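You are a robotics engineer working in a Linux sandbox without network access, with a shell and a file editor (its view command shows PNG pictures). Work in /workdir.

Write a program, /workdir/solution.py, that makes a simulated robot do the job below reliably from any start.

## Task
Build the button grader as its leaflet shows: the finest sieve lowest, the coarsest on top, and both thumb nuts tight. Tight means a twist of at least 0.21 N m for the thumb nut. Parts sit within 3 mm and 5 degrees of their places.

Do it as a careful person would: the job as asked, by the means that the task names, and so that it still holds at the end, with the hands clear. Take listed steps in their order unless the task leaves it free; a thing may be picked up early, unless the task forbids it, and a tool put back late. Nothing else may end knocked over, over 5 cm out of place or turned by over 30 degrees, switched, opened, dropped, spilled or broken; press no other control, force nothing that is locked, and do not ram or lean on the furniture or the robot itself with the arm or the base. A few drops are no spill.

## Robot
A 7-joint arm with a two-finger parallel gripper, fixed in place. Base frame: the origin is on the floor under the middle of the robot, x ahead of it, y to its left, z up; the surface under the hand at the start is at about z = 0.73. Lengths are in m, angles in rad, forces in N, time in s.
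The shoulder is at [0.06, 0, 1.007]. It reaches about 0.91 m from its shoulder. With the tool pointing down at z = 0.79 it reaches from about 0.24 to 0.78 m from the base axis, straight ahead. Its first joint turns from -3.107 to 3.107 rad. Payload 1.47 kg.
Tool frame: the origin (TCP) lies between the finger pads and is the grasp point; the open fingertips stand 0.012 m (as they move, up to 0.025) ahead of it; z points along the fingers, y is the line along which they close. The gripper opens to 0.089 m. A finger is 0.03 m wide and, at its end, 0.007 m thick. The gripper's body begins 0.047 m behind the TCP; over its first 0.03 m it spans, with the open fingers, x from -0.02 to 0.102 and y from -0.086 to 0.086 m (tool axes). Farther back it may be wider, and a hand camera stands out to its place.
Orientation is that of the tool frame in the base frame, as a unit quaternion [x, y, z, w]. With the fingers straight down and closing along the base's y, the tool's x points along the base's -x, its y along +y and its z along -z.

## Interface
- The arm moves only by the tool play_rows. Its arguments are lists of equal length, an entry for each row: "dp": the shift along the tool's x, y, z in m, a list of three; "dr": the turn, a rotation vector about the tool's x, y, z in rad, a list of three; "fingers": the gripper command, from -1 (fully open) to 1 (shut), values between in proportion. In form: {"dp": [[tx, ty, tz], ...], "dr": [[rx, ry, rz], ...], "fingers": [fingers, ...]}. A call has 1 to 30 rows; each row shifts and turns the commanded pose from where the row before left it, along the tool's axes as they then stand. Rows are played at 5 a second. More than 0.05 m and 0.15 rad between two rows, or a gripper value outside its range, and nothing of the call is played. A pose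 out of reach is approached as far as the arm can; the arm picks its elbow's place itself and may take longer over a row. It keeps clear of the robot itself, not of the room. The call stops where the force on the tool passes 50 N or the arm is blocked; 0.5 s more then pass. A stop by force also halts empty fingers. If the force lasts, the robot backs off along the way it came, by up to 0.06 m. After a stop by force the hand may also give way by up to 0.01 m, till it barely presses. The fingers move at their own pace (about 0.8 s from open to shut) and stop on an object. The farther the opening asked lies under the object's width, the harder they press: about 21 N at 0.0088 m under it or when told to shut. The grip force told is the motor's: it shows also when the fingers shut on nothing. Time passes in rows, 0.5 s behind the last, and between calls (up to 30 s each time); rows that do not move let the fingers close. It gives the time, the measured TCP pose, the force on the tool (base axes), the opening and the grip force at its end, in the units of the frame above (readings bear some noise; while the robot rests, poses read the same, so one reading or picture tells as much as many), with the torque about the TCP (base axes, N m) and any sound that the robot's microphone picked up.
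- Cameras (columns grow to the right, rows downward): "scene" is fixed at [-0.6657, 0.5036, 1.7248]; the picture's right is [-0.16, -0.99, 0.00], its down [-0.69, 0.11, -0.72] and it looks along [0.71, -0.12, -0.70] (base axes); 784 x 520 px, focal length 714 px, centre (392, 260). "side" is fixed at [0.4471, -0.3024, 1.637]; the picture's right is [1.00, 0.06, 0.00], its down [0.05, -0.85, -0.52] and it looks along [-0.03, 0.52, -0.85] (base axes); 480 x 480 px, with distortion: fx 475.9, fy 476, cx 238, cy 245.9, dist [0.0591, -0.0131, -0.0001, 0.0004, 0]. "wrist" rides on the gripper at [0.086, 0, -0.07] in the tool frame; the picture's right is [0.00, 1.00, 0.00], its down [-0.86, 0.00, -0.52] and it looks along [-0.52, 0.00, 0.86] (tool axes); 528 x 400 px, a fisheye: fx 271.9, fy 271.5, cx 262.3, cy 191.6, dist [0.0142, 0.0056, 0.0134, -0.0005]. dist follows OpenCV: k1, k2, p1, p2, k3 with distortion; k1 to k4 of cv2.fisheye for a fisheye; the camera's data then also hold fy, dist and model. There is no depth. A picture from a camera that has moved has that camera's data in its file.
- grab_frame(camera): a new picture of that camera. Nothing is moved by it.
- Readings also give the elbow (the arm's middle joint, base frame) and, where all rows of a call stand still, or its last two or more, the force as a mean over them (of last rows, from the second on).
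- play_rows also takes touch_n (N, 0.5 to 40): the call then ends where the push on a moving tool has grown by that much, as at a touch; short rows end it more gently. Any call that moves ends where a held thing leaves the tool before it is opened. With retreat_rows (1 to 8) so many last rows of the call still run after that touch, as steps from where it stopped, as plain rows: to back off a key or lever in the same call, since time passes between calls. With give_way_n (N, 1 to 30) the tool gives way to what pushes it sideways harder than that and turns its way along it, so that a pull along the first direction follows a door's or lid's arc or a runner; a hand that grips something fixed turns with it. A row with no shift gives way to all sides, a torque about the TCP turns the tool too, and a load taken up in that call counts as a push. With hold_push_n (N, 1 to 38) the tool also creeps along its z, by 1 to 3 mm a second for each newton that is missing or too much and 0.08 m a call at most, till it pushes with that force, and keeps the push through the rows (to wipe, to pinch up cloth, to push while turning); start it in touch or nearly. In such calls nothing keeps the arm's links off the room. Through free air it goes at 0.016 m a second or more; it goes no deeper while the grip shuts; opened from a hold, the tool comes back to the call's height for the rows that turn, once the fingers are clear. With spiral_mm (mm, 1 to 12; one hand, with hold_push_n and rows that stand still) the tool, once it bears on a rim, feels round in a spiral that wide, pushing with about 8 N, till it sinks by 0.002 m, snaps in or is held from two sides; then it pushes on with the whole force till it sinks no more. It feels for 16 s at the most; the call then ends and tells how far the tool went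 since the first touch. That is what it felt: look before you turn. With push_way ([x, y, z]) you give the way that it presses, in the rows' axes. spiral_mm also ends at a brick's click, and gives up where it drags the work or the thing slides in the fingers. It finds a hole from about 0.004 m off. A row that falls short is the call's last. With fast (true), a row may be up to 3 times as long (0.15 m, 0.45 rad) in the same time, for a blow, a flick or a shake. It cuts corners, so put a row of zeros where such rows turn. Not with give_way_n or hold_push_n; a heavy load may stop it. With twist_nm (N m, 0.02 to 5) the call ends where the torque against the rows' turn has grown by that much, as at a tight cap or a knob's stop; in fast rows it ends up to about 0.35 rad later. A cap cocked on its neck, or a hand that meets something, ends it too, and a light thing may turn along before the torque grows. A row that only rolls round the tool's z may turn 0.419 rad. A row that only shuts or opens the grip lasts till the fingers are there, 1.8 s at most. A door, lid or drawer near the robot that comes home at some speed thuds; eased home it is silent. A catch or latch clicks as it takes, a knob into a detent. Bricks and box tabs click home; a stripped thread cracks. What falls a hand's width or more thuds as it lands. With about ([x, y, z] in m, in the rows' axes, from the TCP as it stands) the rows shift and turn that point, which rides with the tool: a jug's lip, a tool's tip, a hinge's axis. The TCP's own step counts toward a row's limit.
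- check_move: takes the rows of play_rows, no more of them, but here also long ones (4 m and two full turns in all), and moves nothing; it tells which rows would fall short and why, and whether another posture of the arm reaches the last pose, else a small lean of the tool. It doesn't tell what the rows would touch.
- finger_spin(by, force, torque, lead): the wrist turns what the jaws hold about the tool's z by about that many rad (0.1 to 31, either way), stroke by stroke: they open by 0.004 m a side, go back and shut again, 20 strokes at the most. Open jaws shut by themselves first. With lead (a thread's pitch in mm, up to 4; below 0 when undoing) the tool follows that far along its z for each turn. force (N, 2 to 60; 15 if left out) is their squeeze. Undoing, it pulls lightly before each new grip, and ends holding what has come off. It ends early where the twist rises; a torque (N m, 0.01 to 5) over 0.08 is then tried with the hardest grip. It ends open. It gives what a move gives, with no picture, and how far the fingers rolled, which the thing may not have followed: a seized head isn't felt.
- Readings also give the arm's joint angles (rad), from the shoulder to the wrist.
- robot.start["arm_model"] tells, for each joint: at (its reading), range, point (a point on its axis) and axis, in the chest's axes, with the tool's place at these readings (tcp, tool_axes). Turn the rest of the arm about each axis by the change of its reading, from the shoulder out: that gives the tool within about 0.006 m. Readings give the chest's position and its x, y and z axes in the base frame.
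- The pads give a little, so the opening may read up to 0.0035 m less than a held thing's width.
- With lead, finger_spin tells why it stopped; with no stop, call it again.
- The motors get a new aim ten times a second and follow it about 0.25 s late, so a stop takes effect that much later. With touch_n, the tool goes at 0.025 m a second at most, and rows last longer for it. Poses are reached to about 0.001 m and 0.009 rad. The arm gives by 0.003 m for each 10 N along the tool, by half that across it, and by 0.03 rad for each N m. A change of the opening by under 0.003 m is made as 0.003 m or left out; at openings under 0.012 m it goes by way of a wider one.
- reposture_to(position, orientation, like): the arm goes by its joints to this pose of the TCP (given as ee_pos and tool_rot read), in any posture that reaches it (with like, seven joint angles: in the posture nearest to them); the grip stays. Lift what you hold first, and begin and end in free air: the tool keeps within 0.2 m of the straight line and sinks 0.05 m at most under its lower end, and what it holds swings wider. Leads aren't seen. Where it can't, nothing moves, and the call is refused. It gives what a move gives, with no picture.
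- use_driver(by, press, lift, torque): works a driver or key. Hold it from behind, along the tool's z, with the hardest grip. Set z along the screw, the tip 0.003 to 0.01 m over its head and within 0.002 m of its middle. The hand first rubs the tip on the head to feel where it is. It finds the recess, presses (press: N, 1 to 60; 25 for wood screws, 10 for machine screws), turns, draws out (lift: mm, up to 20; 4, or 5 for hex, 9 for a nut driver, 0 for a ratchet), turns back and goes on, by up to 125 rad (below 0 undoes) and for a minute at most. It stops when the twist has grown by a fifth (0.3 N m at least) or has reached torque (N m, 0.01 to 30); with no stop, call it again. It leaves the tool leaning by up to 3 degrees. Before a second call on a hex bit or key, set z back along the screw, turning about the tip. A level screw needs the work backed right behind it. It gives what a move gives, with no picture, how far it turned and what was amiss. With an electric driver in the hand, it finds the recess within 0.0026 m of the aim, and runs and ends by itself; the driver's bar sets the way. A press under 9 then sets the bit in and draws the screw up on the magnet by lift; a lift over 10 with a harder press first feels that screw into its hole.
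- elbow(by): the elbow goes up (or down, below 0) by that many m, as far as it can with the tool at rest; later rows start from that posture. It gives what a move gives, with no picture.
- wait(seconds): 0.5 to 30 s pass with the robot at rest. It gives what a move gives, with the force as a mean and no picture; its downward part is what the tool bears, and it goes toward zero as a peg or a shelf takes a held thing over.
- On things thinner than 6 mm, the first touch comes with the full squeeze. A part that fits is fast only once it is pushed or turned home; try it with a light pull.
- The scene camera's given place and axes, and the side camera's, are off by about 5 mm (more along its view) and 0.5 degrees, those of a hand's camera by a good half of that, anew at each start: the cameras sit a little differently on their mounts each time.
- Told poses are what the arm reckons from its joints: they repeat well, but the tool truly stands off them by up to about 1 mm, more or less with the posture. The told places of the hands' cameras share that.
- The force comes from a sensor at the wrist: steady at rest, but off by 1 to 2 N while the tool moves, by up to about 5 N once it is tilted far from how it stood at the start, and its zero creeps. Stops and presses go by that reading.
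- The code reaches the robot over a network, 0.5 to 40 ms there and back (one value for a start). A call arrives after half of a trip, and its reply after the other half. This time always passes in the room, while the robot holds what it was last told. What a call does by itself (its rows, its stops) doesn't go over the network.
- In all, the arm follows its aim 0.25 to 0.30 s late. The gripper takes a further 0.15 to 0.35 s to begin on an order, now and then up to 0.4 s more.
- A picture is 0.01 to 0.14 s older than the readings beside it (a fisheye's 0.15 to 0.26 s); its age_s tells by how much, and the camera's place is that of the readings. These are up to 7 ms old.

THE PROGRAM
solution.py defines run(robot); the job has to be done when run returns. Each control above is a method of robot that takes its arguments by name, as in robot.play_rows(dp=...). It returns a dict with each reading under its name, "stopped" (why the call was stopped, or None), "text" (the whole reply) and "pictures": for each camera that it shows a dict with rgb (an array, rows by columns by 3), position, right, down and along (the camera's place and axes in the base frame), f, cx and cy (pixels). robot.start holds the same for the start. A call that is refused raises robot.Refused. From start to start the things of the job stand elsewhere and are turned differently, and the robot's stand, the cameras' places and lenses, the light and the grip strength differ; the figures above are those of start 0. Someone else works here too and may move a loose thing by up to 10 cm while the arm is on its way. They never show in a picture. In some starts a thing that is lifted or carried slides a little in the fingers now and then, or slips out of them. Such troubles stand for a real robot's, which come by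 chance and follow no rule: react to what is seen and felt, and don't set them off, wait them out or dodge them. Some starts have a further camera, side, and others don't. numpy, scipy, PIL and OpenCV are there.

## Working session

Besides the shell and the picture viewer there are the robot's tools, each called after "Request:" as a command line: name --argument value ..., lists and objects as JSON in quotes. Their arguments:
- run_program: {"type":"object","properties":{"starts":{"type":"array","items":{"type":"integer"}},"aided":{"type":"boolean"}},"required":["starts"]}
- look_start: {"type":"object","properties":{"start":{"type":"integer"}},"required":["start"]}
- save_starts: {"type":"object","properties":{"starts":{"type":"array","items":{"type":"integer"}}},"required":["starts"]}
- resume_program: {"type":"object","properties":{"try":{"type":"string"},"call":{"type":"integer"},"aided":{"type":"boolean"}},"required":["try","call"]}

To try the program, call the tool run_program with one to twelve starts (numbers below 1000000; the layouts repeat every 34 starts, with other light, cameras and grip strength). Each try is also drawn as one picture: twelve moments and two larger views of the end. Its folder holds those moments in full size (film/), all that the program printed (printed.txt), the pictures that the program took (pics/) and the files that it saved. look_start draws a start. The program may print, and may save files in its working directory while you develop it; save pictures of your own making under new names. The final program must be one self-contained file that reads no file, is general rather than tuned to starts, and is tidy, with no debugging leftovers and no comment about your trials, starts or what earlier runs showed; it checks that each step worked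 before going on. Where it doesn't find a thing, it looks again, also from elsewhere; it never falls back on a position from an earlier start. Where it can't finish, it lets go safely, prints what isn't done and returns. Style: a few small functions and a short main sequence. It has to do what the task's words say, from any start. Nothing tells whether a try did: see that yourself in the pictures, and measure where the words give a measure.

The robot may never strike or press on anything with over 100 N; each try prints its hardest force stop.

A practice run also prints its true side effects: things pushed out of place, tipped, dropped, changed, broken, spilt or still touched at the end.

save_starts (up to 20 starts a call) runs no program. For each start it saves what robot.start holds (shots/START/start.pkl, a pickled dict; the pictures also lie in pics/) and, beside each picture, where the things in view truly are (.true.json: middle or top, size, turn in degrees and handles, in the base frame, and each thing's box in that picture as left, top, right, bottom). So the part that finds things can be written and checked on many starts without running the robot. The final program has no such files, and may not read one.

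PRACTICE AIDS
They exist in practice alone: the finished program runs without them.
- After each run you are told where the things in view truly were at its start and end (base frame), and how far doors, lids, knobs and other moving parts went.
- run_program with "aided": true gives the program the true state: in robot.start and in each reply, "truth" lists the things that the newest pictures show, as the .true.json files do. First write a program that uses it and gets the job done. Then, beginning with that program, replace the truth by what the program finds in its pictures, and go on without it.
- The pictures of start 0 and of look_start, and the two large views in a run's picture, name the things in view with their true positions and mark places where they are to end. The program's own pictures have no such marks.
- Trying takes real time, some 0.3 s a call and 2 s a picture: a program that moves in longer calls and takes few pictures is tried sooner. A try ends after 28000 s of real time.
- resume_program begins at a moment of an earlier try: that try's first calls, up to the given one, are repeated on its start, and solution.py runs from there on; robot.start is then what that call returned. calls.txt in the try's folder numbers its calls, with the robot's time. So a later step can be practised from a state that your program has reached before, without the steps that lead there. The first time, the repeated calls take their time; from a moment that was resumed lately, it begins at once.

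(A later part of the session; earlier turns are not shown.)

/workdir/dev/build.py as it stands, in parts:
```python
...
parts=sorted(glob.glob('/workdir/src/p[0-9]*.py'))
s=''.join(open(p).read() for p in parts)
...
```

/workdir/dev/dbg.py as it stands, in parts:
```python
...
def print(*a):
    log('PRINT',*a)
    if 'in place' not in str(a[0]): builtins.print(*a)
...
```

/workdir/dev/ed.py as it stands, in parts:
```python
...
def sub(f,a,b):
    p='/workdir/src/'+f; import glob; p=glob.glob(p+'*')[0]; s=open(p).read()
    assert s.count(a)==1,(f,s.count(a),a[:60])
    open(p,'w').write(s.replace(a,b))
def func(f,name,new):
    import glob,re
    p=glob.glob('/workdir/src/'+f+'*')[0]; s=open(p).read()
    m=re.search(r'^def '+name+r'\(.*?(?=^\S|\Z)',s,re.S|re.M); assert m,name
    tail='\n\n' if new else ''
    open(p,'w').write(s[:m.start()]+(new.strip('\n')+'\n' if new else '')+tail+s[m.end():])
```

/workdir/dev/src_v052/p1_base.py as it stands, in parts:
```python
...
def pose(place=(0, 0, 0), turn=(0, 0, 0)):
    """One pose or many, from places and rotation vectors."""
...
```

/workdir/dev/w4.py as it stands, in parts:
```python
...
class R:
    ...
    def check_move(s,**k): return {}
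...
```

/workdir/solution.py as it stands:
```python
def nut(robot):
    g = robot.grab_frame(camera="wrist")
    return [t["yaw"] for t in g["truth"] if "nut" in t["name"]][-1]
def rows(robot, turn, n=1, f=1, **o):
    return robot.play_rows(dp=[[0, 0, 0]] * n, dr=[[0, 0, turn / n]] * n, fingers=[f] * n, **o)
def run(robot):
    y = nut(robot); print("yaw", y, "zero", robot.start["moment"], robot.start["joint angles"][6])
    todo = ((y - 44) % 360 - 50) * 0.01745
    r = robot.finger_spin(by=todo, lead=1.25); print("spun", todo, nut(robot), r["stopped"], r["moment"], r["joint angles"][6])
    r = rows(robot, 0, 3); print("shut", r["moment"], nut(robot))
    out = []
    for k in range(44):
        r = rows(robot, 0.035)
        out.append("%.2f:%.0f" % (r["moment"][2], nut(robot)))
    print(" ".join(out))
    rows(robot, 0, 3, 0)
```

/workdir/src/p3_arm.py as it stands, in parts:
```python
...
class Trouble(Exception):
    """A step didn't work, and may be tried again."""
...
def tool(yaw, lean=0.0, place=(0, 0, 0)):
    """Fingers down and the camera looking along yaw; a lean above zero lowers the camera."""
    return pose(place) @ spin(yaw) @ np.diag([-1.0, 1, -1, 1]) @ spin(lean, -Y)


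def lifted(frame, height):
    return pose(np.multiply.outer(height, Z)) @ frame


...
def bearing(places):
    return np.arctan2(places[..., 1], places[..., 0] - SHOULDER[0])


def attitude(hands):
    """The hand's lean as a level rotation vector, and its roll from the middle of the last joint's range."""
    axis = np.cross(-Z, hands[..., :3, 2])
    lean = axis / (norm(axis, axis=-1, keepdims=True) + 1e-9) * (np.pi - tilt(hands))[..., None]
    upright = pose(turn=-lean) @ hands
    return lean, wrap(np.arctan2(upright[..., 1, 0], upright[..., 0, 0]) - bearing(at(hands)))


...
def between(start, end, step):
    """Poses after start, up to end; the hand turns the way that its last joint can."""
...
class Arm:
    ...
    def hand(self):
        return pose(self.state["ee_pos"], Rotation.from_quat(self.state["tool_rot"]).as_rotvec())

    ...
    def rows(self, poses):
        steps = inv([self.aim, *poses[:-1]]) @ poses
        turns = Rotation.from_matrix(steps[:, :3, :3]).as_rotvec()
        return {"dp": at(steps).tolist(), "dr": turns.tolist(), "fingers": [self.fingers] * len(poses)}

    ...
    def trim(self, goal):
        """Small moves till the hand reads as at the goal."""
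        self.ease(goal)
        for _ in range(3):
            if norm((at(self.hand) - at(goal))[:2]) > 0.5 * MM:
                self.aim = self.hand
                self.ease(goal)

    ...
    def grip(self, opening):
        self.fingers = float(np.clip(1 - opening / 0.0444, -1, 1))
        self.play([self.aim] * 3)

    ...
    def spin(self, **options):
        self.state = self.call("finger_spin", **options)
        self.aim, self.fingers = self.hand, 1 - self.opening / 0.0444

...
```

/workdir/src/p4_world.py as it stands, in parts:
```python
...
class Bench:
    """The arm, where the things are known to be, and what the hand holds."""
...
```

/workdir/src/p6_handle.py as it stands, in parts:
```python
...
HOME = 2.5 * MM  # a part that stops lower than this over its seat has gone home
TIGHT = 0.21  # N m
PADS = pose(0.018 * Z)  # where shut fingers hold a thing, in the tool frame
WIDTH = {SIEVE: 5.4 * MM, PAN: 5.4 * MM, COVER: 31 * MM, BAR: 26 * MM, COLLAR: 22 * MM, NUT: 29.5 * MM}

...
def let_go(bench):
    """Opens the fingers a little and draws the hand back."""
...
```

```bash
cd /workdir; ls runs | tail -20; ls runs/059_start6818; cat runs/059_start6818/printed.txt; sed -n '545,600p' runs/059_start6818/calls.txt; cat dev/build.py dev/ed.py dev/st1.py; cat dev/probe.py
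```

```text
054_start3415
055_start3415
056_start3415
057_start3415
058_start3415
059_start6815
059_start6817
059_start6818
059_start6820
059_start6821
059_start6823
059_start6825
059_start6827
059_start6828
059_start6829
059_start6831
059_start6832
060_start6828
061_start6828
062_start6828
calls.txt
film
film.png
pics
printed.txt
solution.py
catch pan: in place
blue sieve: in place
green sieve: the fingers didn't get it
green sieve: in place
yellow sieve: in place
orange sieve: in place
red sieve: in place
cover: in place
clamp bar: in place
right collar: in place
left collar: in place
right thumb nut: stopped in row 5: the held thing left the tool; the commanded pose is now the measured one
right thumb nut: in place
left thumb nut: the arm has no room for the strokes
left thumb nut: no free way; looking again
left thumb nut: no free way
left thumb nut: no free way; looking again
left thumb nut: no free way
left thumb nut: no free way; looking again
left thumb nut: no free way
left thumb nut: no free way; looking again
left thumb nut: no free way
left thumb nut: no free way; looking again
left thumb nut: no free way
left thumb nut: no free way; looking again
left thumb nut: no free way
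left thumb nut: no free way; looking again
left thumb nut: no free way
left thumb nut: no free way; looking again
left thumb nut: no free way
left thumb nut: no free way; looking again
left thumb nut: no free way
left thumb nut: no free way; looking again
left thumb nut: no free way
left thumb nut: no free way; looking again
left thumb nut: no free way
Stopped, as it can't be brought to its seat. Not done: left thumb nut
545 1125.7 s grab_frame
546 1126.2 s check_move
547 1131.8 s play_rows
548 1131.8 s grab_frame
549 1134.3 s play_rows
550 1135.2 s play_rows
551 1136.2 s play_rows
552 1137.3 s play_rows
553 1143.0 s play_rows
554 1144.6 s play_rows
555 1145.5 s play_rows
556 1146.5 s play_rows
557 1147.4 s play_rows
558 1212.3 s finger_spin
559 1275.6 s finger_spin
560 1341.4 s finger_spin
561 1370.1 s finger_spin
562 1383.4 s finger_spin
563 1396.0 s finger_spin
564 1397.5 s play_rows
565 1398.2 s play_rows
566 1399.0 s play_rows
567 1399.0 s check_move
568 1399.1 s check_move
569 1399.1 s check_move
570 1399.1 s check_move
571 1399.1 s check_move
572 1399.1 s check_move
573 1399.1 s check_move
574 1399.2 s check_move
575 1399.2 s check_move
576 1399.2 s check_move
577 1399.2 s check_move
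578 1399.2 s check_move
579 1399.3 s check_move
580 1399.3 s check_move
581 1399.3 s check_move
582 1399.3 s check_move
583 1399.3 s check_move
584 1399.4 s check_move
585 1399.4 s check_move
586 1399.4 s check_move
587 1399.4 s check_move
588 1399.5 s check_move
589 1399.5 s check_move
590 1399.5 s check_move
591 1399.5 s check_move
592 1399.5 s check_move
593 1399.5 s check_move
594 1399.6 s check_move
595 1399.6 s check_move
596 1399.6 s check_move
597 1399.6 s check_move
598 1399.7 s check_move
599 1399.7 s check_move
600 1399.7 s check_move
import sys,glob
parts=sorted(glob.glob('/workdir/src/p[0-9]*.py'))
s=''.join(open(p).read() for p in parts)
for extra in sys.argv[1:]: s+='\n\n'+open(extra).read()
open('/workdir/solution.py','w').write(s.rstrip()+'\n')
print(len(s.splitlines()),'lines')
import sys
def sub(f,a,b):
    p='/workdir/src/'+f; import glob; p=glob.glob(p+'*')[0]; s=open(p).read()
    assert s.count(a)==1,(f,s.count(a),a[:60])
    open(p,'w').write(s.replace(a,b))
def func(f,name,new):
    import glob,re
    p=glob.glob('/workdir/src/'+f+'*')[0]; s=open(p).read()
    m=re.search(r'^def '+name+r'\(.*?(?=^\S|\Z)',s,re.S|re.M); assert m,name
    tail='\n\n' if new else ''
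    open(p,'w').write(s[:m.start()]+(new.strip('\n')+'\n' if new else '')+tail+s[m.end():])
def run(robot):
    b = Bench(robot); b.arm.fingers = 1 - b.arm.opening / 0.0444
    b.base.pose = pose([0.3886, 0.3889, 0.739], Z * -45 * DEG); b.board.pose = pose([0.354, 0.354, 0.73], Z * -45 * DEG)
    Picture.correction = np.array(FIX)
    for p in b.parts: p.pose, p.placed = b.base.pose @ p.seat, True
    global lean_of_stack
    old = lean_of_stack
    def lean_of_stack(bench, cover):
        r = old(bench, cover); print("lean", (r * 1000).round(1)); return r
    play = Arm.play
    def logged(self, poses, **o):
        r = play(self, poses, **o); s = self.state
        print(len(poses), o, s["stopped"], (at(inv(b.base.pose) @ self.hand) * 1000).round(1), s["ft_force"], s["width"]); return r
    Arm.play = logged
    straighten(b)
def run(robot):
    arm=Arm(robot); stud=np.array([0.4414,0.3366,0.953])
    arm.move(lifted(arm.aim,1.05-arm.aim[2,3]))
    for w,pts in ((0.005,[(0,16),(0,22),(0,28),(0,34),(0,40),(0,46),(0,52),(0,56),(20,12),(20,25),(20,50),(20,58),(33,0),(37,0),(35,30),(35,50),(28,50),(-20,50),(-20,10)]),(0.05,[(0,38),(0,44),(0,50),(0,56),(0,62),(0,68),(0,74),(0,80),(0,0),(18,45),(18,60)]),(0.0888,[(0,58),(0,66),(0,74),(0,82),(0,90)])):
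        arm.grip(w); print('\nw',arm.opening)
        for x,y in pts:
            H=tool(-45*DEG,0,stud)@pose([-x*MM,-y*MM,0])
            arm.move(lifted(H,.04),.04)
            r=arm.move(lifted(H,-.1),.005,touch_n=2.5)
            print((x,y),'-' if r else '%.0f'%((arm.hand[2,3]-.953)/MM),end='; ')
            arm.move(lifted(arm.aim,.993-arm.aim[2,3]),.04)
```

```bash
cd /workdir/dev; cat > pj.py <<'EOF'
def run(robot):
    arm = Arm(robot)
    print(robot.start["text"])
    print([ (j.get("range")) for j in robot.start["arm_model"]["joints"]] if "arm_model" in robot.start and "joints" in robot.start["arm_model"] else robot.start.get("arm_model"))
    print(attitude(arm.hand))
    for g in [lifted(arm.aim, 0.02), lifted(arm.aim, 0.06), pose([-0.05,0,0]) @ arm.aim, arm.aim @ spin(0.5), arm.aim @ spin(-0.5)]:
        r = robot.check_move(**arm.rows(np.array([*between(arm.aim, g, 0.03), g])))
        print(r["text"])
EOF
python build.py pj.py
```

```text
1317 lines
```

Request:
resume_program --try "059_start6818" --call 566

```text
start 6818: the program ran to its end; ended at 1399 s after 5 calls; force stops 0; side effects: none; picture: runs/063_start6818/film.png
truly, at the start (base frame, m): catch pan middle [0.799, 0.215, 0.753], turned 154.0 degrees; blue sieve middle [0.264, 0.382, 0.753], turned -81.0 degrees; green sieve middle [0.679, 0.276, 0.753], turned -45.0 degrees; yellow sieve middle [0.322, 0.633, 0.753], turned -45.0 degrees; orange sieve middle [0.576, 0.173, 0.753], turned -45.0 degrees; red sieve middle [0.417, 0.537, 0.753], turned -45.0 degrees; sieve cover middle [0.158, 0.515, 0.753], turned -179.0 degrees; clamp bar middle [0.421, 0.279, 0.758], turned -45.0 degrees; spacer collar middle [0.641, -0.008, 0.747], turned 47.0 degrees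; spacer collar middle [0.697, -0.017, 0.747], turned -88.0 degrees; thumb nut middle [0.663, 0.078, 0.749], turned -140.0 degrees; thumb nut middle [0.768, 0.058, 0.749], turned -17.0 degrees
truly, at the end (base frame, m): catch pan middle [0.53, 0.389, 0.769], turned 138.0 degrees; blue sieve middle [0.531, 0.39, 0.79], turned -45.0 degrees; green sieve middle [0.531, 0.389, 0.811], turned -45.0 degrees; yellow sieve middle [0.532, 0.39, 0.832], turned -46.0 degrees; orange sieve middle [0.531, 0.39, 0.853], turned -45.0 degrees; red sieve middle [0.531, 0.39, 0.874], turned -45.0 degrees; sieve cover middle [0.531, 0.389, 0.895], turned 151.0 degrees; clamp bar middle [0.53, 0.389, 0.917], turned -46.0 degrees; spacer collar middle [0.478, 0.442, 0.932], turned 94.0 degrees; spacer collar middle [0.582, 0.337, 0.932], turned -39.0 degrees; thumb nut middle [0.583, 0.337, 0.95], turned -124.0 degrees; thumb nut middle [0.478, 0.442, 0.95], turned -4.0 degrees; grader base middle [0.531, 0.389, 0.846], turned -45.0 degrees; grader board middle [0.495, 0.354, 0.74], turned -45.0 degrees; button grader leaflet middle [0.758, 0.56, 0.863], turned -35.0 degrees
time_s: 1399.0
ee_pos: [0.4749, 0.4407, 0.9731]
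tool_rot: [-0.137, 0.991, 0.006, 0.011]
ft_force: [-0.4, -0.1, 0.1]
moment: [0.01, -0.06, 0.0]
width: 0.0439
grasp_force: 0.1
joint angles: [1.62, 1.3, -1.833, 1.342, 1.365, 1.857, 3.079]
elbow: [0.0969, 0.281, 1.0989]
out of reach, approached as far as the arm can: row 1 (row 1: joint 7 at its end (1 is at the shoulder); short by 0.013 m and 0.0 rad)
joints allow a turn about the tool's z of: [0.0, -6.283]
chest position: [0.0, -0.0001, 1.007]
chest axes: [[1.0, 0.0, 0.0], [0.0, 1.0, 0.0], [0.0, 0.0, 1.0]]
{'at': [1.63537, -0.51417, -1.43204, 1.94534, -0.52936, 1.31144, -2.76879], 'range': [[-3.05433, 3.05433], [-2.02458, 2.05949], [-3.05433, 3.05433], [-0.05236, 3.15905], [-3.05433, 3.05433], [-1.65806, 3.10669], [-3.05433, 3.05433]], 'point': [[0.06, 0.0, 0.0], [0.06, 0.0, 0.0], [0.0693, -0.1438, 0.2551], [0.1208, -0.1341, 0.2587], [0.4594, -0.0441, 0.236], [0.4594, -0.0441, 0.236], [0.5304, -0.0166, 0.1391]], 'axis': [[0.0, 0.0, 1.0], [-0.9979, -0.0645, 0.0], [0.0317, -0.4908, 0.8707], [-0.1937, 0.8516, 0.4871], [0.9009, 0.3509, -0.2552], [-0.3633, 0.9317, -0.0014], [0.0017, -0.0008, -1.0]], 'slides': [False, False, False, False, False, False, False], 'tcp': [0.5307, -0.0167, -0.0107], 'tool_axes': [[-1.0, 0.0011, -0.0017], [0.0011, 1.0, -0.0008], [0.0017, -0.0008, -1.0]]}
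(array([ 0.01489256, -0.02013983,  0.        ]), np.float64(2.6007963028392833))
would fall short: row 1 (row 1: joint 7 at its end (1 is at the shoulder); short by 0.02 m and 0.0 rad; another posture of the arm reaches the last pose)
would fall short: row 1, 2 (row 1: joint 7 at its end (1 is at the shoulder); short by 0.03 m and 0.0 rad; another posture of the arm reaches the last pose)
every row is in reach
would fall short: row 1, 2, 3, 4 (row 1: joint 7 at its end (1 is at the shoulder); short by 0.0 m and 0.122 rad; another posture of the arm reaches the last pose)
every row is in reach
```

```bash
cd /workdir/dev; cat > pj.py <<'EOF'
def run(robot):
    arm = Arm(robot)
    print(robot.start["text"])
    print(attitude(arm.hand))
    for k in range(6):
        arm.spin(by=25, torque=1.4 * TIGHT, lead=1.25)
        print(arm.state["text"]); print(attitude(arm.hand))
        if arm.state["stopped"]: break
EOF
python build.py pj.py
```

```text
1317 lines
```

Request:
resume_program --try "059_start6818" --call 557

```text
start 6818: the program ran to its end; ended at 1448 s after 5 calls; force stops 0; side effects: none; picture: runs/064_start6818/film.png
truly, at the start (base frame, m): catch pan middle [0.799, 0.215, 0.753], turned 154.0 degrees; blue sieve middle [0.264, 0.382, 0.753], turned -81.0 degrees; green sieve middle [0.679, 0.276, 0.753], turned -45.0 degrees; yellow sieve middle [0.322, 0.633, 0.753], turned -45.0 degrees; orange sieve middle [0.576, 0.173, 0.753], turned -45.0 degrees; red sieve middle [0.417, 0.537, 0.753], turned -45.0 degrees; sieve cover middle [0.158, 0.515, 0.753], turned -179.0 degrees; clamp bar middle [0.421, 0.279, 0.758], turned -45.0 degrees; spacer collar middle [0.641, -0.008, 0.747], turned 47.0 degrees; spacer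 collar middle [0.697, -0.017, 0.747], turned -88.0 degrees; thumb nut middle [0.663, 0.078, 0.749], turned -140.0 degrees; thumb nut middle [0.768, 0.058, 0.749], turned -17.0 degrees
truly, at the end (base frame, m): catch pan middle [0.53, 0.389, 0.769], turned 138.0 degrees; blue sieve middle [0.531, 0.39, 0.79], turned -45.0 degrees; green sieve middle [0.531, 0.389, 0.811], turned -45.0 degrees; yellow sieve middle [0.532, 0.39, 0.832], turned -46.0 degrees; orange sieve middle [0.531, 0.39, 0.853], turned -45.0 degrees; red sieve middle [0.531, 0.39, 0.874], turned -45.0 degrees; sieve cover middle [0.532, 0.389, 0.895], turned 151.0 degrees; clamp bar middle [0.531, 0.389, 0.917], turned -46.0 degrees; spacer collar middle [0.478, 0.442, 0.932], turned 93.0 degrees; spacer collar middle [0.582, 0.337, 0.932], turned -39.0 degrees; thumb nut middle [0.583, 0.337, 0.95], turned -124.0 degrees; thumb nut middle [0.479, 0.442, 0.95], turned -10.0 degrees; grader base middle [0.531, 0.389, 0.846], turned -45.0 degrees; grader board middle [0.495, 0.354, 0.74], turned -45.0 degrees; button grader leaflet middle [0.758, 0.56, 0.863], turned -35.0 degrees
[-0.02, -0.05, 0.0]
width: 0.0451
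grasp_force: 0.0
joint angles: [0.874, 0.489, -0.084, 1.36, 0.04, 1.304, 2.651]
elbow: [0.1811, 0.1378, 1.241]
chest position: [0.0, -0.0001, 1.007]
chest axes: [[1.0, 0.0, 0.0], [0.0, 1.0, 0.0], [0.0, 0.0, 1.0]]
fingers rolled: 18.326
strokes: 7
(array([-0.00638243,  0.00522399,  0.        ]), np.float64(-2.6735884344356577))
time_s: 1275.5
ee_pos: [0.479, 0.4421, 0.9719]
tool_rot: [-0.524, 0.852, 0.002, -0.004]
ft_force: [-0.3, 0.0, 0.3]
mean force: [-0.38, 0.06, 0.34]
moment: [-0.01, -0.03, 0.0]
width: 0.0451
grasp_force: 0.1
joint angles: [0.901, 0.494, -0.122, 1.363, 0.065, 1.297, 2.812]
elbow: [0.1801, 0.141, 1.2401]
chest position: [0.0, -0.0001, 1.007]
chest axes: [[1.0, 0.0, 0.0], [0.0, 1.0, 0.0], [0.0, 0.0, 1.0]]
fingers rolled: 15.882
strokes: 6
(array([-0.00078362,  0.00890766,  0.        ]), np.float64(-2.8510245439168416))
time_s: 1334.9
ee_pos: [0.479, 0.442, 0.9708]
tool_rot: [0.836, 0.549, 0.002, -0.002]
ft_force: [-0.4, 0.0, -0.2]
mean force: [-0.27, -0.03, -0.17]
moment: [0.0, -0.06, 0.0]
width: 0.0456
grasp_force: 0.0
joint angles: [0.545, 0.503, 0.361, 1.384, -0.175, 1.281, -0.248]
elbow: [0.2079, 0.111, 1.24]
chest position: [0.0, -0.0001, 1.007]
chest axes: [[1.0, 0.0, 0.0], [0.0, 1.0, 0.0], [0.0, 0.0, 1.0]]
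fingers rolled: 6.021
strokes: 7
(array([ 0.00553834, -0.00114766,  0.        ]), np.float64(0.35003471367570826))
time_s: 1401.2
ee_pos: [0.479, 0.4413, 0.9703]
tool_rot: [-0.537, 0.844, 0.001, 0.002]
ft_force: [-0.4, 0.2, 0.1]
mean force: [-0.52, 0.37, 0.05]
moment: [-0.05, -0.05, -0.01]
width: 0.0449
grasp_force: 0.1
joint angles: [0.899, 0.48, -0.119, 1.391, 0.059, 1.271, 2.784]
elbow: [0.178, 0.138, 1.243]
chest position: [0.0, -0.0001, 1.007]
chest axes: [[1.0, 0.0, 0.0], [0.0, 1.0, 0.0], [0.0, 0.0, 1.0]]
fingers rolled: 12.584
strokes: 9
(array([ 0.00383329, -0.00230037,  0.        ]), np.float64(-2.819601107964886))
time_s: 1448.0
ee_pos: [0.4784, 0.4414, 0.9697]
tool_rot: [0.854, 0.521, 0.001, -0.001]
ft_force: [-0.3, 0.0, 0.1]
mean force: [-0.35, -0.03, 0.01]
moment: [-0.01, -0.04, -0.02]
width: 0.0449
grasp_force: 0.1
joint angles: [0.548, 0.501, 0.356, 1.389, -0.175, 1.279, -0.182]
elbow: [0.207, 0.111, 1.2399]
chest position: [0.0, -0.0001, 1.007]
chest axes: [[1.0, 0.0, 0.0], [0.0, 1.0, 0.0], [0.0, 0.0, 1.0]]
fingers rolled: 6.318
strokes: 5
stopped: the twist at the wrist rose to the torque asked for
(array([ 0.00274792, -0.0006655 ,  0.        ]), np.float64(0.28344024062837025))
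```

```bash
cd /workdir/dev; cat ../runs/064_start6818/printed.txt | head -30; cat > pj.py <<'EOF'
def run(robot):
    arm = Arm(robot)
    print(robot.start["text"])
    print(attitude(arm.hand))
EOF
python build.py pj.py
```

```text
time_s: 1147.4
ee_pos: [0.478, 0.441, 0.9781]
tool_rot: [0.929, 0.37, 0.002, -0.001]
ft_force: [-0.7, 0.3, 0.1]
moment: [-0.05, -0.08, 0.0]
width: 0.0413
grasp_force: 0.1
joint angles: [0.527, 0.499, 0.389, 1.372, -0.19, 1.302, 0.166]
elbow: [0.2079, 0.109, 1.2409]
joints allow a turn about the tool's z of: [2.967, -3.491]
chest position: [0.0, -0.0001, 1.007]
chest axes: [[1.0, 0.0, 0.0001], [0.0, 1.0, 0.0], [-0.0001, 0.0, 1.0]]
(array([ 0.00333819, -0.00297617,  0.        ]), np.float64(-0.05412554765160271))
time_s: 1212.6
ee_pos: [0.4785, 0.4412, 0.9747]
tool_rot: [-0.597, 0.802, -0.001, -0.004]
ft_force: [-0.4, 0.0, 0.2]
mean force: [-0.45, 0.05, 0.19]
moment: [-0.02, -0.05, 0.0]
width: 0.0451
grasp_force: 0.0
joint angles: [0.874, 0.489, -0.084, 1.36, 0.04, 1.304, 2.651]
elbow: [0.1811, 0.1378, 1.241]
chest position: [0.0, -0.0001, 1.007]
chest axes: [[1.0, 0.0, 0.0], [0.0, 1.0, 0.0], [0.0, 0.0, 1.0]]
fingers rolled: 18.326
strokes: 7
(array([-0.00638243,  0.00522399,  0.        ]), np.float64(-2.6735884344356577))
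time_s: 1275.5
ee_pos: [0.479, 0.4421, 0.9719]
1313 lines
```

Request:
resume_program --try "059_start6818" --call 561

```text
start 6818: the program ran to its end; ended at 1370 s after 0 calls; force stops 0; side effects: grader nut1 is still touched; picture: runs/065_start6818/film.png
truly, at the start (base frame, m): catch pan middle [0.799, 0.215, 0.753], turned 154.0 degrees; blue sieve middle [0.264, 0.382, 0.753], turned -81.0 degrees; green sieve middle [0.679, 0.276, 0.753], turned -45.0 degrees; yellow sieve middle [0.322, 0.633, 0.753], turned -45.0 degrees; orange sieve middle [0.576, 0.173, 0.753], turned -45.0 degrees; red sieve middle [0.417, 0.537, 0.753], turned -45.0 degrees; sieve cover middle [0.158, 0.515, 0.753], turned -179.0 degrees; clamp bar middle [0.421, 0.279, 0.758], turned -45.0 degrees; spacer collar middle [0.641, -0.008, 0.747], turned 47.0 degrees; spacer collar middle [0.697, -0.017, 0.747], turned -88.0 degrees; thumb nut middle [0.663, 0.078, 0.749], turned -140.0 degrees; thumb nut middle [0.768, 0.058, 0.749], turned -17.0 degrees
truly, at the end (base frame, m): catch pan middle [0.53, 0.389, 0.769], turned 138.0 degrees; blue sieve middle [0.531, 0.39, 0.79], turned -45.0 degrees; green sieve middle [0.531, 0.389, 0.811], turned -45.0 degrees; yellow sieve middle [0.532, 0.39, 0.832], turned -46.0 degrees; orange sieve middle [0.531, 0.39, 0.853], turned -45.0 degrees; red sieve middle [0.531, 0.39, 0.874], turned -45.0 degrees; sieve cover middle [0.531, 0.389, 0.895], turned 151.0 degrees; clamp bar middle [0.53, 0.389, 0.917], turned -46.0 degrees; spacer collar middle [0.478, 0.442, 0.932], turned 93.0 degrees; spacer collar middle [0.582, 0.337, 0.932], turned -39.0 degrees; thumb nut middle [0.583, 0.337, 0.95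], turned -124.0 degrees; thumb nut middle [0.478, 0.442, 0.95], turned -4.0 degrees; grader base middle [0.531, 0.389, 0.846], turned -45.0 degrees; grader board middle [0.495, 0.354, 0.74], turned -45.0 degrees; button grader leaflet middle [0.758, 0.56, 0.863], turned -35.0 degrees
time_s: 1370.1
ee_pos: [0.4749, 0.4407, 0.973]
tool_rot: [-0.137, 0.99, 0.006, 0.011]
ft_force: [-0.4, -0.3, 0.3]
moment: [0.06, -0.03, -0.05]
width: 0.0295
grasp_force: 22.1
joint angles: [1.627, 1.278, -1.806, 1.342, 1.337, 1.836, 3.081]
elbow: [0.0959, 0.279, 1.1029]
chest position: [0.0, -0.0001, 1.007]
chest axes: [[1.0, 0.0, 0.0], [0.0, 1.0, 0.0], [0.0, 0.0, 1.0]]
fingers rolled: 0.035
strokes: 5
stopped: the arm has no room for the strokes
(array([ 0.01491008, -0.02015774,  0.        ]), np.float64(2.6010703414770155))
```

Request:
resume_program --try "059_start6818" --call 562

```text
start 6818: the program ran to its end; ended at 1383 s after 0 calls; force stops 0; side effects: grader nut1 is still touched; picture: runs/066_start6818/film.png
truly, at the start (base frame, m): catch pan middle [0.799, 0.215, 0.753], turned 154.0 degrees; blue sieve middle [0.264, 0.382, 0.753], turned -81.0 degrees; green sieve middle [0.679, 0.276, 0.753], turned -45.0 degrees; yellow sieve middle [0.322, 0.633, 0.753], turned -45.0 degrees; orange sieve middle [0.576, 0.173, 0.753], turned -45.0 degrees; red sieve middle [0.417, 0.537, 0.753], turned -45.0 degrees; sieve cover middle [0.158, 0.515, 0.753], turned -179.0 degrees; clamp bar middle [0.421, 0.279, 0.758], turned -45.0 degrees; spacer collar middle [0.641, -0.008, 0.747], turned 47.0 degrees; spacer collar middle [0.697, -0.017, 0.747], turned -88.0 degrees; thumb nut middle [0.663, 0.078, 0.749], turned -140.0 degrees; thumb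 nut middle [0.768, 0.058, 0.749], turned -17.0 degrees
truly, at the end (base frame, m): catch pan middle [0.53, 0.389, 0.769], turned 138.0 degrees; blue sieve middle [0.531, 0.39, 0.79], turned -45.0 degrees; green sieve middle [0.531, 0.389, 0.811], turned -45.0 degrees; yellow sieve middle [0.532, 0.39, 0.832], turned -46.0 degrees; orange sieve middle [0.531, 0.39, 0.853], turned -45.0 degrees; red sieve middle [0.531, 0.39, 0.874], turned -45.0 degrees; sieve cover middle [0.531, 0.389, 0.895], turned 151.0 degrees; clamp bar middle [0.53, 0.389, 0.917], turned -46.0 degrees; spacer collar middle [0.478, 0.442, 0.932], turned 93.0 degrees; spacer collar middle [0.582, 0.337, 0.932], turned -39.0 degrees; thumb nut middle [0.583, 0.337, 0.95], turned -124.0 degrees; thumb nut middle [0.478, 0.442, 0.95], turned -4.0 degrees; grader base middle [0.531, 0.389, 0.846], turned -45.0 degrees; grader board middle [0.495, 0.354, 0.74], turned -45.0 degrees; button grader leaflet middle [0.758, 0.56, 0.863], turned -35.0 degrees
time_s: 1383.4
ee_pos: [0.4749, 0.4407, 0.9731]
tool_rot: [-0.137, 0.991, 0.006, 0.011]
ft_force: [-0.5, 0.1, 0.4]
moment: [0.06, -0.01, -0.06]
width: 0.0295
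grasp_force: 22.1
joint angles: [1.625, 1.285, -1.813, 1.342, 1.344, 1.841, 3.081]
elbow: [0.0959, 0.28, 1.1019]
chest position: [0.0, -0.0001, 1.007]
chest axes: [[1.0, 0.0, 0.0], [0.0, 1.0, 0.0], [0.0, 0.0, 1.0]]
fingers rolled: 0.0
strokes: 3
stopped: the arm has no room for the strokes
(array([ 0.01489256, -0.02013983,  0.        ]), np.float64(2.6007963028392833))
```

Request:
resume_program --try "059_start6818" --call 563

```text
start 6818: the program ran to its end; ended at 1396 s after 0 calls; force stops 0; side effects: grader nut1 is still touched; picture: runs/067_start6818/film.png
truly, at the start (base frame, m): catch pan middle [0.799, 0.215, 0.753], turned 154.0 degrees; blue sieve middle [0.264, 0.382, 0.753], turned -81.0 degrees; green sieve middle [0.679, 0.276, 0.753], turned -45.0 degrees; yellow sieve middle [0.322, 0.633, 0.753], turned -45.0 degrees; orange sieve middle [0.576, 0.173, 0.753], turned -45.0 degrees; red sieve middle [0.417, 0.537, 0.753], turned -45.0 degrees; sieve cover middle [0.158, 0.515, 0.753], turned -179.0 degrees; clamp bar middle [0.421, 0.279, 0.758], turned -45.0 degrees; spacer collar middle [0.641, -0.008, 0.747], turned 47.0 degrees; spacer collar middle [0.697, -0.017, 0.747], turned -88.0 degrees; thumb nut middle [0.663, 0.078, 0.749], turned -140.0 degrees; thumb nut middle [0.768, 0.058, 0.749], turned -17.0 degrees
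truly, at the end (base frame, m): catch pan middle [0.53, 0.389, 0.769], turned 138.0 degrees; blue sieve middle [0.531, 0.39, 0.79], turned -45.0 degrees; green sieve middle [0.531, 0.389, 0.811], turned -45.0 degrees; yellow sieve middle [0.532, 0.39, 0.832], turned -46.0 degrees; orange sieve middle [0.531, 0.39, 0.853], turned -45.0 degrees; red sieve middle [0.531, 0.39, 0.874], turned -45.0 degrees; sieve cover middle [0.531, 0.389, 0.895], turned 151.0 degrees; clamp bar middle [0.53, 0.389, 0.917], turned -46.0 degrees; spacer collar middle [0.478, 0.442, 0.932], turned 94.0 degrees; spacer collar middle [0.582, 0.337, 0.932], turned -39.0 degrees; thumb nut middle [0.583, 0.337, 0.95], turned -124.0 degrees; thumb nut middle [0.478, 0.442, 0.95], turned -4.0 degrees; grader base middle [0.531, 0.389, 0.846], turned -45.0 degrees; grader board middle [0.495, 0.354, 0.74], turned -45.0 degrees; button grader leaflet middle [0.758, 0.56, 0.863], turned -35.0 degrees
time_s: 1396.0
ee_pos: [0.4749, 0.4407, 0.9731]
tool_rot: [-0.137, 0.991, 0.006, 0.011]
ft_force: [-0.6, 0.3, 0.3]
moment: [-0.12, -0.11, -0.04]
width: 0.0295
grasp_force: 22.1
joint angles: [1.621, 1.292, -1.822, 1.342, 1.354, 1.848, 3.081]
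elbow: [0.0969, 0.28, 1.0999]
chest position: [0.0, -0.0001, 1.007]
chest axes: [[1.0, 0.0, 0.0], [0.0, 1.0, 0.0], [0.0, 0.0, 1.0]]
fingers rolled: 0.0
strokes: 3
stopped: the arm has no room for the strokes
(array([ 0.01489256, -0.02013983,  0.        ]), np.float64(2.6007963028392833))
```

```bash
cd /workdir/dev; cp -r ../src src_v059; python - <<'EOF'
from ed import *
func('p6','tighten','''
def twist(arm, nut, **options):
    """Turns the nut from a roll that leaves the last joint room for whole strokes; tells whether the torque was reached."""
    arm.grip(WIDTH[NUT] + 0.014)
    arm.trim(tool(bearing(nut) - np.pi + 1.3, 0, [*nut[:2], arm.aim[2, 3]]))
    arm.spin(**options)
    return "torque" in (arm.state["stopped"] or "")


def tighten(bench):
    """Takes the held nut squarely from above, spins it down, gives it a last firm turn and proves that it holds the twist."""
    arm, nut = bench.arm, at(bench.arm.hand @ inv(bench.grip))
    bench.grip = tool(attitude(arm.aim)[1] + bearing(at(arm.aim)) - np.pi, 0, Z * 0.0205)
    start = pose(nut) @ bench.grip
    arm.grip(WIDTH[NUT] + 0.014)
    arm.trim(start)
    for _ in range(8):
        twist(arm, nut, by=25, torque=1.4 * TIGHT, lead=PITCH)
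        if arm.state["stopped"] or start[2, 3] - arm.hand[2, 3] > THREAD + 4 * MM:
            break
    twist(arm, nut, by=3, torque=1.7 * TIGHT)
    if not any(twist(arm, nut, by=3, torque=share * TIGHT, lead=PITCH) for share in (1.2, 1.2, 1.1, 1.1)):
        raise Trouble(arm.state["stopped"] or "it turns without getting tight")
''')
sub('p6','''TIGHT = 0.21  # N m
''','''TIGHT = 0.21  # N m
PITCH = 1.25  # mm
''')
EOF
cat > pj.py <<'EOF'
def run(robot):
    b = Bench(robot); arm = b.arm; arm.fingers = 1 - arm.opening / 0.0444
    b.held = b.parts[-1]; b.grip = tool(attitude(arm.aim)[1] + bearing(at(arm.aim)) - np.pi, 0, Z * 0.0205)
    old = Arm.spin
    def logged(self, **o):
        j0 = self.state["joint angles"]; t0 = self.state["time_s"]
        old(self, **o); s = self.state
        print(o, t0, j0, "->", s["time_s"], s["joint angles"], s["ee_pos"], s.get("fingers rolled"), s.get("strokes"), s["stopped"])
    Arm.spin = logged
    tighten(b)
    let_go(b)
    print(b.parts[-1].pose[:3, 3])
EOF
python build.py pj.py
```

```text
1329 lines
```

Request:
resume_program --try "059_start6818" --call 557

```text
start 6818: the program ran to its end; ended at 1346 s after 22 calls; force stops 0; side effects: none; picture: runs/068_start6818/film.png
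truly, at the start (base frame, m): catch pan middle [0.799, 0.215, 0.753], turned 154.0 degrees; blue sieve middle [0.264, 0.382, 0.753], turned -81.0 degrees; green sieve middle [0.679, 0.276, 0.753], turned -45.0 degrees; yellow sieve middle [0.322, 0.633, 0.753], turned -45.0 degrees; orange sieve middle [0.576, 0.173, 0.753], turned -45.0 degrees; red sieve middle [0.417, 0.537, 0.753], turned -45.0 degrees; sieve cover middle [0.158, 0.515, 0.753], turned -179.0 degrees; clamp bar middle [0.421, 0.279, 0.758], turned -45.0 degrees; spacer collar middle [0.641, -0.008, 0.747], turned 47.0 degrees; spacer collar middle [0.697, -0.017, 0.747], turned -88.0 degrees; thumb nut middle [0.663, 0.078, 0.749], turned -140.0 degrees; thumb nut middle [0.768, 0.058, 0.749], turned -17.0 degrees
truly, at the end (base frame, m): catch pan middle [0.53, 0.389, 0.769], turned 138.0 degrees; blue sieve middle [0.531, 0.39, 0.79], turned -45.0 degrees; green sieve middle [0.531, 0.389, 0.811], turned -45.0 degrees; yellow sieve middle [0.532, 0.39, 0.832], turned -46.0 degrees; orange sieve middle [0.531, 0.39, 0.853], turned -45.0 degrees; red sieve middle [0.531, 0.39, 0.874], turned -45.0 degrees; sieve cover middle [0.531, 0.389, 0.895], turned 151.0 degrees; clamp bar middle [0.53, 0.389, 0.917], turned -46.0 degrees; spacer collar middle [0.478, 0.442, 0.932], turned 94.0 degrees; spacer collar middle [0.582, 0.337, 0.932], turned -39.0 degrees; thumb nut middle [0.583, 0.337, 0.95], turned -124.0 degrees; thumb nut middle [0.478, 0.442, 0.95], turned -5.0 degrees; grader base middle [0.531, 0.389, 0.846], turned -45.0 degrees; grader board middle [0.495, 0.354, 0.74], turned -45.0 degrees; button grader leaflet middle [0.758, 0.56, 0.863], turned -35.0 degrees
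{'by': 25, 'torque': 0.294, 'lead': 1.25} 1153.3 [0.384, 0.545, 0.599, 1.361, -0.307, 1.33, -1.124] -> 1219.1 [0.878, 0.492, -0.096, 1.356, 0.058, 1.306, 2.695] [0.479, 0.4417, 0.9741] 19.722 7 None
{'by': 25, 'torque': 0.294, 'lead': 1.25} 1229.5 [0.431, 0.529, 0.524, 1.374, -0.262, 1.309, -1.147] -> 1304.9 [0.833, 0.482, -0.024, 1.382, 0.007, 1.278, 2.21] [0.4786, 0.4419, 0.9709] 19.129 8 the twist at the wrist rose to the torque asked for
{'by': 3, 'torque': 0.357} 1312.9 [0.431, 0.522, 0.52, 1.389, -0.262, 1.293, -1.147] -> 1322.2 [0.775, 0.475, 0.051, 1.391, -0.024, 1.272, 1.717] [0.4781, 0.4411, 0.9717] 3.002 2 None
{'by': 3, 'torque': 0.252, 'lead': 1.25} 1329.4 [0.438, 0.525, 0.515, 1.384, -0.262, 1.297, -1.148] -> 1342.5 [0.485, 0.518, 0.449, 1.377, -0.229, 1.299, -0.775] [0.4786, 0.4412, 0.9709] 0.367 2 the twist at the wrist rose to the torque asked for
[0.47860435 0.44114217 0.95040008]
```

```bash
cd /workdir/dev; cat > pj0.py <<'EOF'
def run(robot):
    arm = Arm(robot)
    print(robot.start["text"])
    print(attitude(arm.hand))
EOF
python build.py pj0.py
```

```text
1321 lines
```

Request:
resume_program --try "059_start6818" --call 560

```text
start 6818: the program ran to its end; ended at 1341 s after 0 calls; force stops 0; side effects: none; picture: runs/069_start6818/film.png
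truly, at the start (base frame, m): catch pan middle [0.799, 0.215, 0.753], turned 154.0 degrees; blue sieve middle [0.264, 0.382, 0.753], turned -81.0 degrees; green sieve middle [0.679, 0.276, 0.753], turned -45.0 degrees; yellow sieve middle [0.322, 0.633, 0.753], turned -45.0 degrees; orange sieve middle [0.576, 0.173, 0.753], turned -45.0 degrees; red sieve middle [0.417, 0.537, 0.753], turned -45.0 degrees; sieve cover middle [0.158, 0.515, 0.753], turned -179.0 degrees; clamp bar middle [0.421, 0.279, 0.758], turned -45.0 degrees; spacer collar middle [0.641, -0.008, 0.747], turned 47.0 degrees; spacer collar middle [0.697, -0.017, 0.747], turned -88.0 degrees; thumb nut middle [0.663, 0.078, 0.749], turned -140.0 degrees; thumb nut middle [0.768, 0.058, 0.749], turned -17.0 degrees
truly, at the end (base frame, m): catch pan middle [0.53, 0.389, 0.769], turned 138.0 degrees; blue sieve middle [0.531, 0.39, 0.79], turned -45.0 degrees; green sieve middle [0.531, 0.389, 0.811], turned -45.0 degrees; yellow sieve middle [0.532, 0.39, 0.832], turned -46.0 degrees; orange sieve middle [0.531, 0.39, 0.853], turned -45.0 degrees; red sieve middle [0.531, 0.39, 0.874], turned -45.0 degrees; sieve cover middle [0.531, 0.389, 0.895], turned 151.0 degrees; clamp bar middle [0.53, 0.389, 0.917], turned -46.0 degrees; spacer collar middle [0.478, 0.442, 0.932], turned 93.0 degrees; spacer collar middle [0.582, 0.337, 0.932], turned -39.0 degrees; thumb nut middle [0.583, 0.337, 0.95], turned -124.0 degrees; thumb nut middle [0.478, 0.442, 0.95], turned -4.0 degrees; grader base middle [0.531, 0.389, 0.846], turned -45.0 degrees; grader board middle [0.495, 0.354, 0.74], turned -45.0 degrees; button grader leaflet middle [0.758, 0.56, 0.863], turned -35.0 degrees
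time_s: 1341.4
ee_pos: [0.4749, 0.4407, 0.973]
tool_rot: [-0.139, 0.99, 0.006, 0.011]
ft_force: [-0.6, 0.0, 0.2]
mean force: [-0.44, 0.01, 0.27]
moment: [0.0, -0.08, -0.01]
width: 0.0449
grasp_force: 0.1
joint angles: [1.63, 1.264, -1.789, 1.344, 1.319, 1.822, 3.079]
elbow: [0.0949, 0.2779, 1.1071]
chest position: [0.0, -0.0001, 1.007]
chest axes: [[1.0, 0.0, 0.0], [0.0, 1.0, 0.0], [0.0, 0.0, 1.0]]
fingers rolled: 7.348
strokes: 7
(array([ 0.01494587, -0.0201226 ,  0.        ]), np.float64(2.6050337329196847))
```

```bash
cd /workdir/dev; python - <<'EOF'
from ed import *
func('p6','twist','''
def twist(arm, nut, **options):
    """One stroke on the nut, well inside the last joint's range; tells whether the torque was reached."""
    arm.grip(WIDTH[NUT] + 0.014)
    arm.trim(tool(bearing(nut) - np.pi + STROKE / 2, 0, [*nut[:2], arm.aim[2, 3]]))
    arm.spin(by=STROKE, **options)
    return "torque" in (arm.state["stopped"] or "")
''')
sub('p6','''    for _ in range(8):
        twist(arm, nut, by=25, torque=1.4 * TIGHT, lead=PITCH)
''','''    for _ in range(24):
        twist(arm, nut, torque=1.4 * TIGHT, lead=PITCH)
''')
sub('p6','twist(arm, nut, by=3, torque=1.7 * TIGHT)','twist(arm, nut, torque=1.7 * TIGHT)')
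sub('p6','twist(arm, nut, by=3, torque=share','twist(arm, nut, torque=share')
sub('p6','''PITCH = 1.25  # mm
''','''PITCH = 1.25  # mm
STROKE = 4.0  # rad
''')
EOF
python build.py pj.py; grep -n finger_spin ../runs/059_start6828/calls.txt ../runs/059_start6829/calls.txt; cat ../runs/059_start6828/printed.txt | tail -5
```

```text
1330 lines
../runs/059_start6828/calls.txt:450:450 865.1 s finger_spin
../runs/059_start6828/calls.txt:451:451 927.5 s finger_spin
../runs/059_start6828/calls.txt:452:452 976.3 s finger_spin
../runs/059_start6828/calls.txt:453:453 1004.8 s finger_spin
../runs/059_start6828/calls.txt:454:454 1029.5 s finger_spin
../runs/059_start6828/calls.txt:528:528 1206.3 s finger_spin
../runs/059_start6828/calls.txt:529:529 1267.5 s finger_spin
../runs/059_start6828/calls.txt:530:530 1304.1 s finger_spin
../runs/059_start6828/calls.txt:531:531 1322.3 s finger_spin
../runs/059_start6828/calls.txt:532:532 1370.8 s finger_spin
../runs/059_start6828/calls.txt:557:557 1468.6 s finger_spin
../runs/059_start6828/calls.txt:558:558 1532.7 s finger_spin
../runs/059_start6828/calls.txt:559:559 1544.4 s finger_spin
../runs/059_start6828/calls.txt:560:560 1568.6 s finger_spin
../runs/059_start6828/calls.txt:561:561 1581.6 s finger_spin
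../runs/059_start6829/calls.txt:425:425 841.0 s finger_spin
../runs/059_start6829/calls.txt:426:426 901.9 s finger_spin
../runs/059_start6829/calls.txt:427:427 961.5 s finger_spin
../runs/059_start6829/calls.txt:428:428 1020.7 s finger_spin
../runs/059_start6829/calls.txt:429:429 1075.8 s finger_spin
../runs/059_start6829/calls.txt:430:430 1085.8 s finger_spin
../runs/059_start6829/calls.txt:431:431 1098.4 s finger_spin
../runs/059_start6829/calls.txt:465:465 1214.9 s finger_spin
../runs/059_start6829/calls.txt:466:466 1275.7 s finger_spin
../runs/059_start6829/calls.txt:467:467 1317.4 s finger_spin
../runs/059_start6829/calls.txt:468:468 1327.9 s finger_spin
../runs/059_start6829/calls.txt:469:469 1373.2 s finger_spin
../runs/059_start6829/calls.txt:494:494 1479.8 s finger_spin
../runs/059_start6829/calls.txt:495:495 1489.7 s finger_spin
../runs/059_start6829/calls.txt:496:496 1521.8 s finger_spin
right thumb nut: in place
left thumb nut: stopped in row 8: the held thing left the tool; the commanded pose is now the measured one
left thumb nut: it turns without getting tight
left thumb nut: in place
The grader is built.
```

Request:
resume_program --try "059_start6818" --call 557

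```text
start 6818: the program ran to its end; ended at 1420 s after 66 calls; force stops 0; side effects: none; picture: runs/070_start6818/film.png
truly, at the start (base frame, m): catch pan middle [0.799, 0.215, 0.753], turned 154.0 degrees; blue sieve middle [0.264, 0.382, 0.753], turned -81.0 degrees; green sieve middle [0.679, 0.276, 0.753], turned -45.0 degrees; yellow sieve middle [0.322, 0.633, 0.753], turned -45.0 degrees; orange sieve middle [0.576, 0.173, 0.753], turned -45.0 degrees; red sieve middle [0.417, 0.537, 0.753], turned -45.0 degrees; sieve cover middle [0.158, 0.515, 0.753], turned -179.0 degrees; clamp bar middle [0.421, 0.279, 0.758], turned -45.0 degrees; spacer collar middle [0.641, -0.008, 0.747], turned 47.0 degrees; spacer collar middle [0.697, -0.017, 0.747], turned -88.0 degrees; thumb nut middle [0.663, 0.078, 0.749], turned -140.0 degrees; thumb nut middle [0.768, 0.058, 0.749], turned -17.0 degrees
truly, at the end (base frame, m): catch pan middle [0.53, 0.389, 0.769], turned 138.0 degrees; blue sieve middle [0.531, 0.39, 0.79], turned -45.0 degrees; green sieve middle [0.531, 0.389, 0.811], turned -45.0 degrees; yellow sieve middle [0.532, 0.39, 0.832], turned -46.0 degrees; orange sieve middle [0.531, 0.389, 0.853], turned -45.0 degrees; red sieve middle [0.531, 0.389, 0.874], turned -45.0 degrees; sieve cover middle [0.531, 0.389, 0.895], turned 150.0 degrees; clamp bar middle [0.53, 0.389, 0.917], turned -46.0 degrees; spacer collar middle [0.478, 0.442, 0.932], turned 93.0 degrees; spacer collar middle [0.582, 0.337, 0.932], turned -39.0 degrees; thumb nut middle [0.583, 0.337, 0.95], turned -124.0 degrees; thumb nut middle [0.478, 0.442, 0.95], turned -6.0 degrees; grader base middle [0.531, 0.389, 0.846], turned -45.0 degrees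; grader board middle [0.495, 0.354, 0.74], turned -45.0 degrees; button grader leaflet middle [0.758, 0.56, 0.863], turned -35.0 degrees
ne
{'by': 4.0, 'torque': 0.294, 'lead': 1.25} 1192.1 [0.347, 0.559, 0.654, 1.363, -0.337, 1.332, -1.801] -> 1201.4 [0.799, 0.482, 0.017, 1.368, -0.01, 1.295, 2.005] [0.4787, 0.4412, 0.976] 3.997 2 None
{'by': 4.0, 'torque': 0.294, 'lead': 1.25} 1210.9 [0.358, 0.559, 0.639, 1.36, -0.326, 1.333, -1.812] -> 1220.5 [0.806, 0.478, 0.007, 1.375, -0.003, 1.288, 2.004] [0.4784, 0.4412, 0.9756] 3.997 2 None
{'by': 4.0, 'torque': 0.294, 'lead': 1.25} 1229.2 [0.367, 0.555, 0.628, 1.36, -0.326, 1.333, -1.81] -> 1238.5 [0.813, 0.478, -0.002, 1.374, 0.0, 1.288, 2.005] [0.4787, 0.4414, 0.9755] 3.997 2 None
{'by': 4.0, 'torque': 0.294, 'lead': 1.25} 1247.1 [0.367, 0.552, 0.623, 1.367, -0.321, 1.326, -1.813] -> 1256.1 [0.815, 0.48, -0.005, 1.374, 0.003, 1.288, 1.998] [0.4786, 0.4413, 0.9749] 3.997 2 None
{'by': 4.0, 'torque': 0.294, 'lead': 1.25} 1264.7 [0.368, 0.55, 0.62, 1.368, -0.319, 1.325, -1.815] -> 1274.3 [0.815, 0.48, -0.007, 1.374, 0.007, 1.288, 1.998] [0.4788, 0.4411, 0.9744] 3.997 2 None
{'by': 4.0, 'torque': 0.294, 'lead': 1.25} 1284.8 [0.374, 0.559, 0.616, 1.356, -0.318, 1.332, -1.819] -> 1294.1 [0.819, 0.48, -0.009, 1.377, 0.005, 1.283, 2.004] [0.4785, 0.4417, 0.9737] 3.997 2 None
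{'by': 4.0, 'torque': 0.294, 'lead': 1.25} 1302.7 [0.368, 0.546, 0.616, 1.379, -0.318, 1.312, -1.813] -> 1312.3 [0.82, 0.482, -0.012, 1.374, 0.007, 1.288, 1.998] [0.4787, 0.4414, 0.9735] 3.997 2 None
{'by': 4.0, 'torque': 0.294, 'lead': 1.25} 1321.0 [0.367, 0.55, 0.618, 1.372, -0.311, 1.318, -1.822] -> 1341.2 [0.71, 0.48, 0.136, 1.386, -0.065, 1.276, 1.063] [0.4785, 0.4417, 0.9726] 3.997 4 None
{'by': 4.0, 'torque': 0.294, 'lead': 1.25} 1350.2 [0.367, 0.546, 0.616, 1.379, -0.312, 1.312, -1.824] -> 1360.8 [0.82, 0.476, -0.01, 1.386, 0.007, 1.274, 1.993] [0.4784, 0.4418, 0.9723] 3.997 2 None
{'by': 4.0, 'torque': 0.294, 'lead': 1.25} 1368.4 [0.372, 0.553, 0.614, 1.368, -0.318, 1.319, -1.813] -> 1380.6 [0.379, 0.553, 0.606, 1.368, -0.312, 1.319, -1.766] [0.478, 0.442, 0.972] 0.017 2 the twist at the wrist rose to the torque asked for
{'by': 4.0, 'torque': 0.357} 1382.7 [0.37, 0.552, 0.614, 1.374, -0.316, 1.318, -1.817] -> 1394.4 [0.82, 0.48, -0.014, 1.381, 0.01, 1.281, 1.991] [0.4788, 0.441, 0.972] 3.997 2 None
{'by': 4.0, 'torque': 0.252, 'lead': 1.25} 1404.0 [0.37, 0.552, 0.613, 1.374, -0.314, 1.318, -1.822] -> 1415.9 [0.382, 0.55, 0.6, 1.368, -0.312, 1.316, -1.759] [0.479, 0.4414, 0.9723] 0.017 2 the twist at the wrist rose to the torque asked for
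[0.47903227 0.44135182 0.95180008]
```

```bash
cd /workdir/dev; python - <<'EOF'
from ed import *
func('p6','twist','')
func('p6','tighten','''
def tighten(bench):
    """Takes the held nut squarely from above, spins it down, turns it firmly and proves that it holds the twist."""
    arm, nut = bench.arm, at(bench.arm.hand @ inv(bench.grip))
    bench.grip = tool(attitude(arm.aim)[1] + bearing(at(arm.aim)) - np.pi, 0, Z * 0.0205)
    lowest = (bench.base.pose @ bench.held.seat @ bench.grip)[2, 3]

    def twist(share):
        """One stroke, well inside the last joint's range; tells whether that share of the twist was reached."""
        arm.grip(WIDTH[NUT] + 0.014)
        arm.trim(tool(bearing(nut) - np.pi + STROKE / 2, 0, [*nut[:2], max(arm.aim[2, 3], lowest)]))
        arm.spin(by=STROKE, torque=share * TIGHT, lead=PITCH)
        if "torque" not in (arm.state["stopped"] or "torque"):
            raise Trouble(arm.state["stopped"])
        return bool(arm.state["stopped"])

    arm.grip(WIDTH[NUT] + 0.014)
    arm.trim(pose(nut) @ bench.grip)
    for _ in range(20):
        if twist(1.4):
            break
    if not any(twist(share) for share in (1.7, 1.7, 1.25, 1.25, 1.15, 1.15)):
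        raise Trouble("it turns without getting tight")
''')
EOF
cat > pj.py <<'EOF'
def run(robot):
    b = Bench(robot); arm = b.arm; arm.fingers = 1 - arm.opening / 0.0444
    b.held = b.parts[-1]; b.grip = tool(attitude(arm.aim)[1] + bearing(at(arm.aim)) - np.pi, 0, Z * 0.0205)
    b.base.pose = pose([0.5, 0.4, 0.739])
    old = Arm.spin
    def logged(self, **o):
        t0 = self.state["time_s"]
        old(self, **o); s = self.state
        print(round(o["torque"], 2), round(s["time_s"] - t0), s["joint angles"][6], s["ee_pos"], s.get("fingers rolled"), s.get("strokes"), s["stopped"])
    Arm.spin = logged
    tighten(b)
    let_go(b)
    print(b.parts[-1].pose[:3, 3])
EOF
python build.py pj.py
```

```text
1331 lines
```

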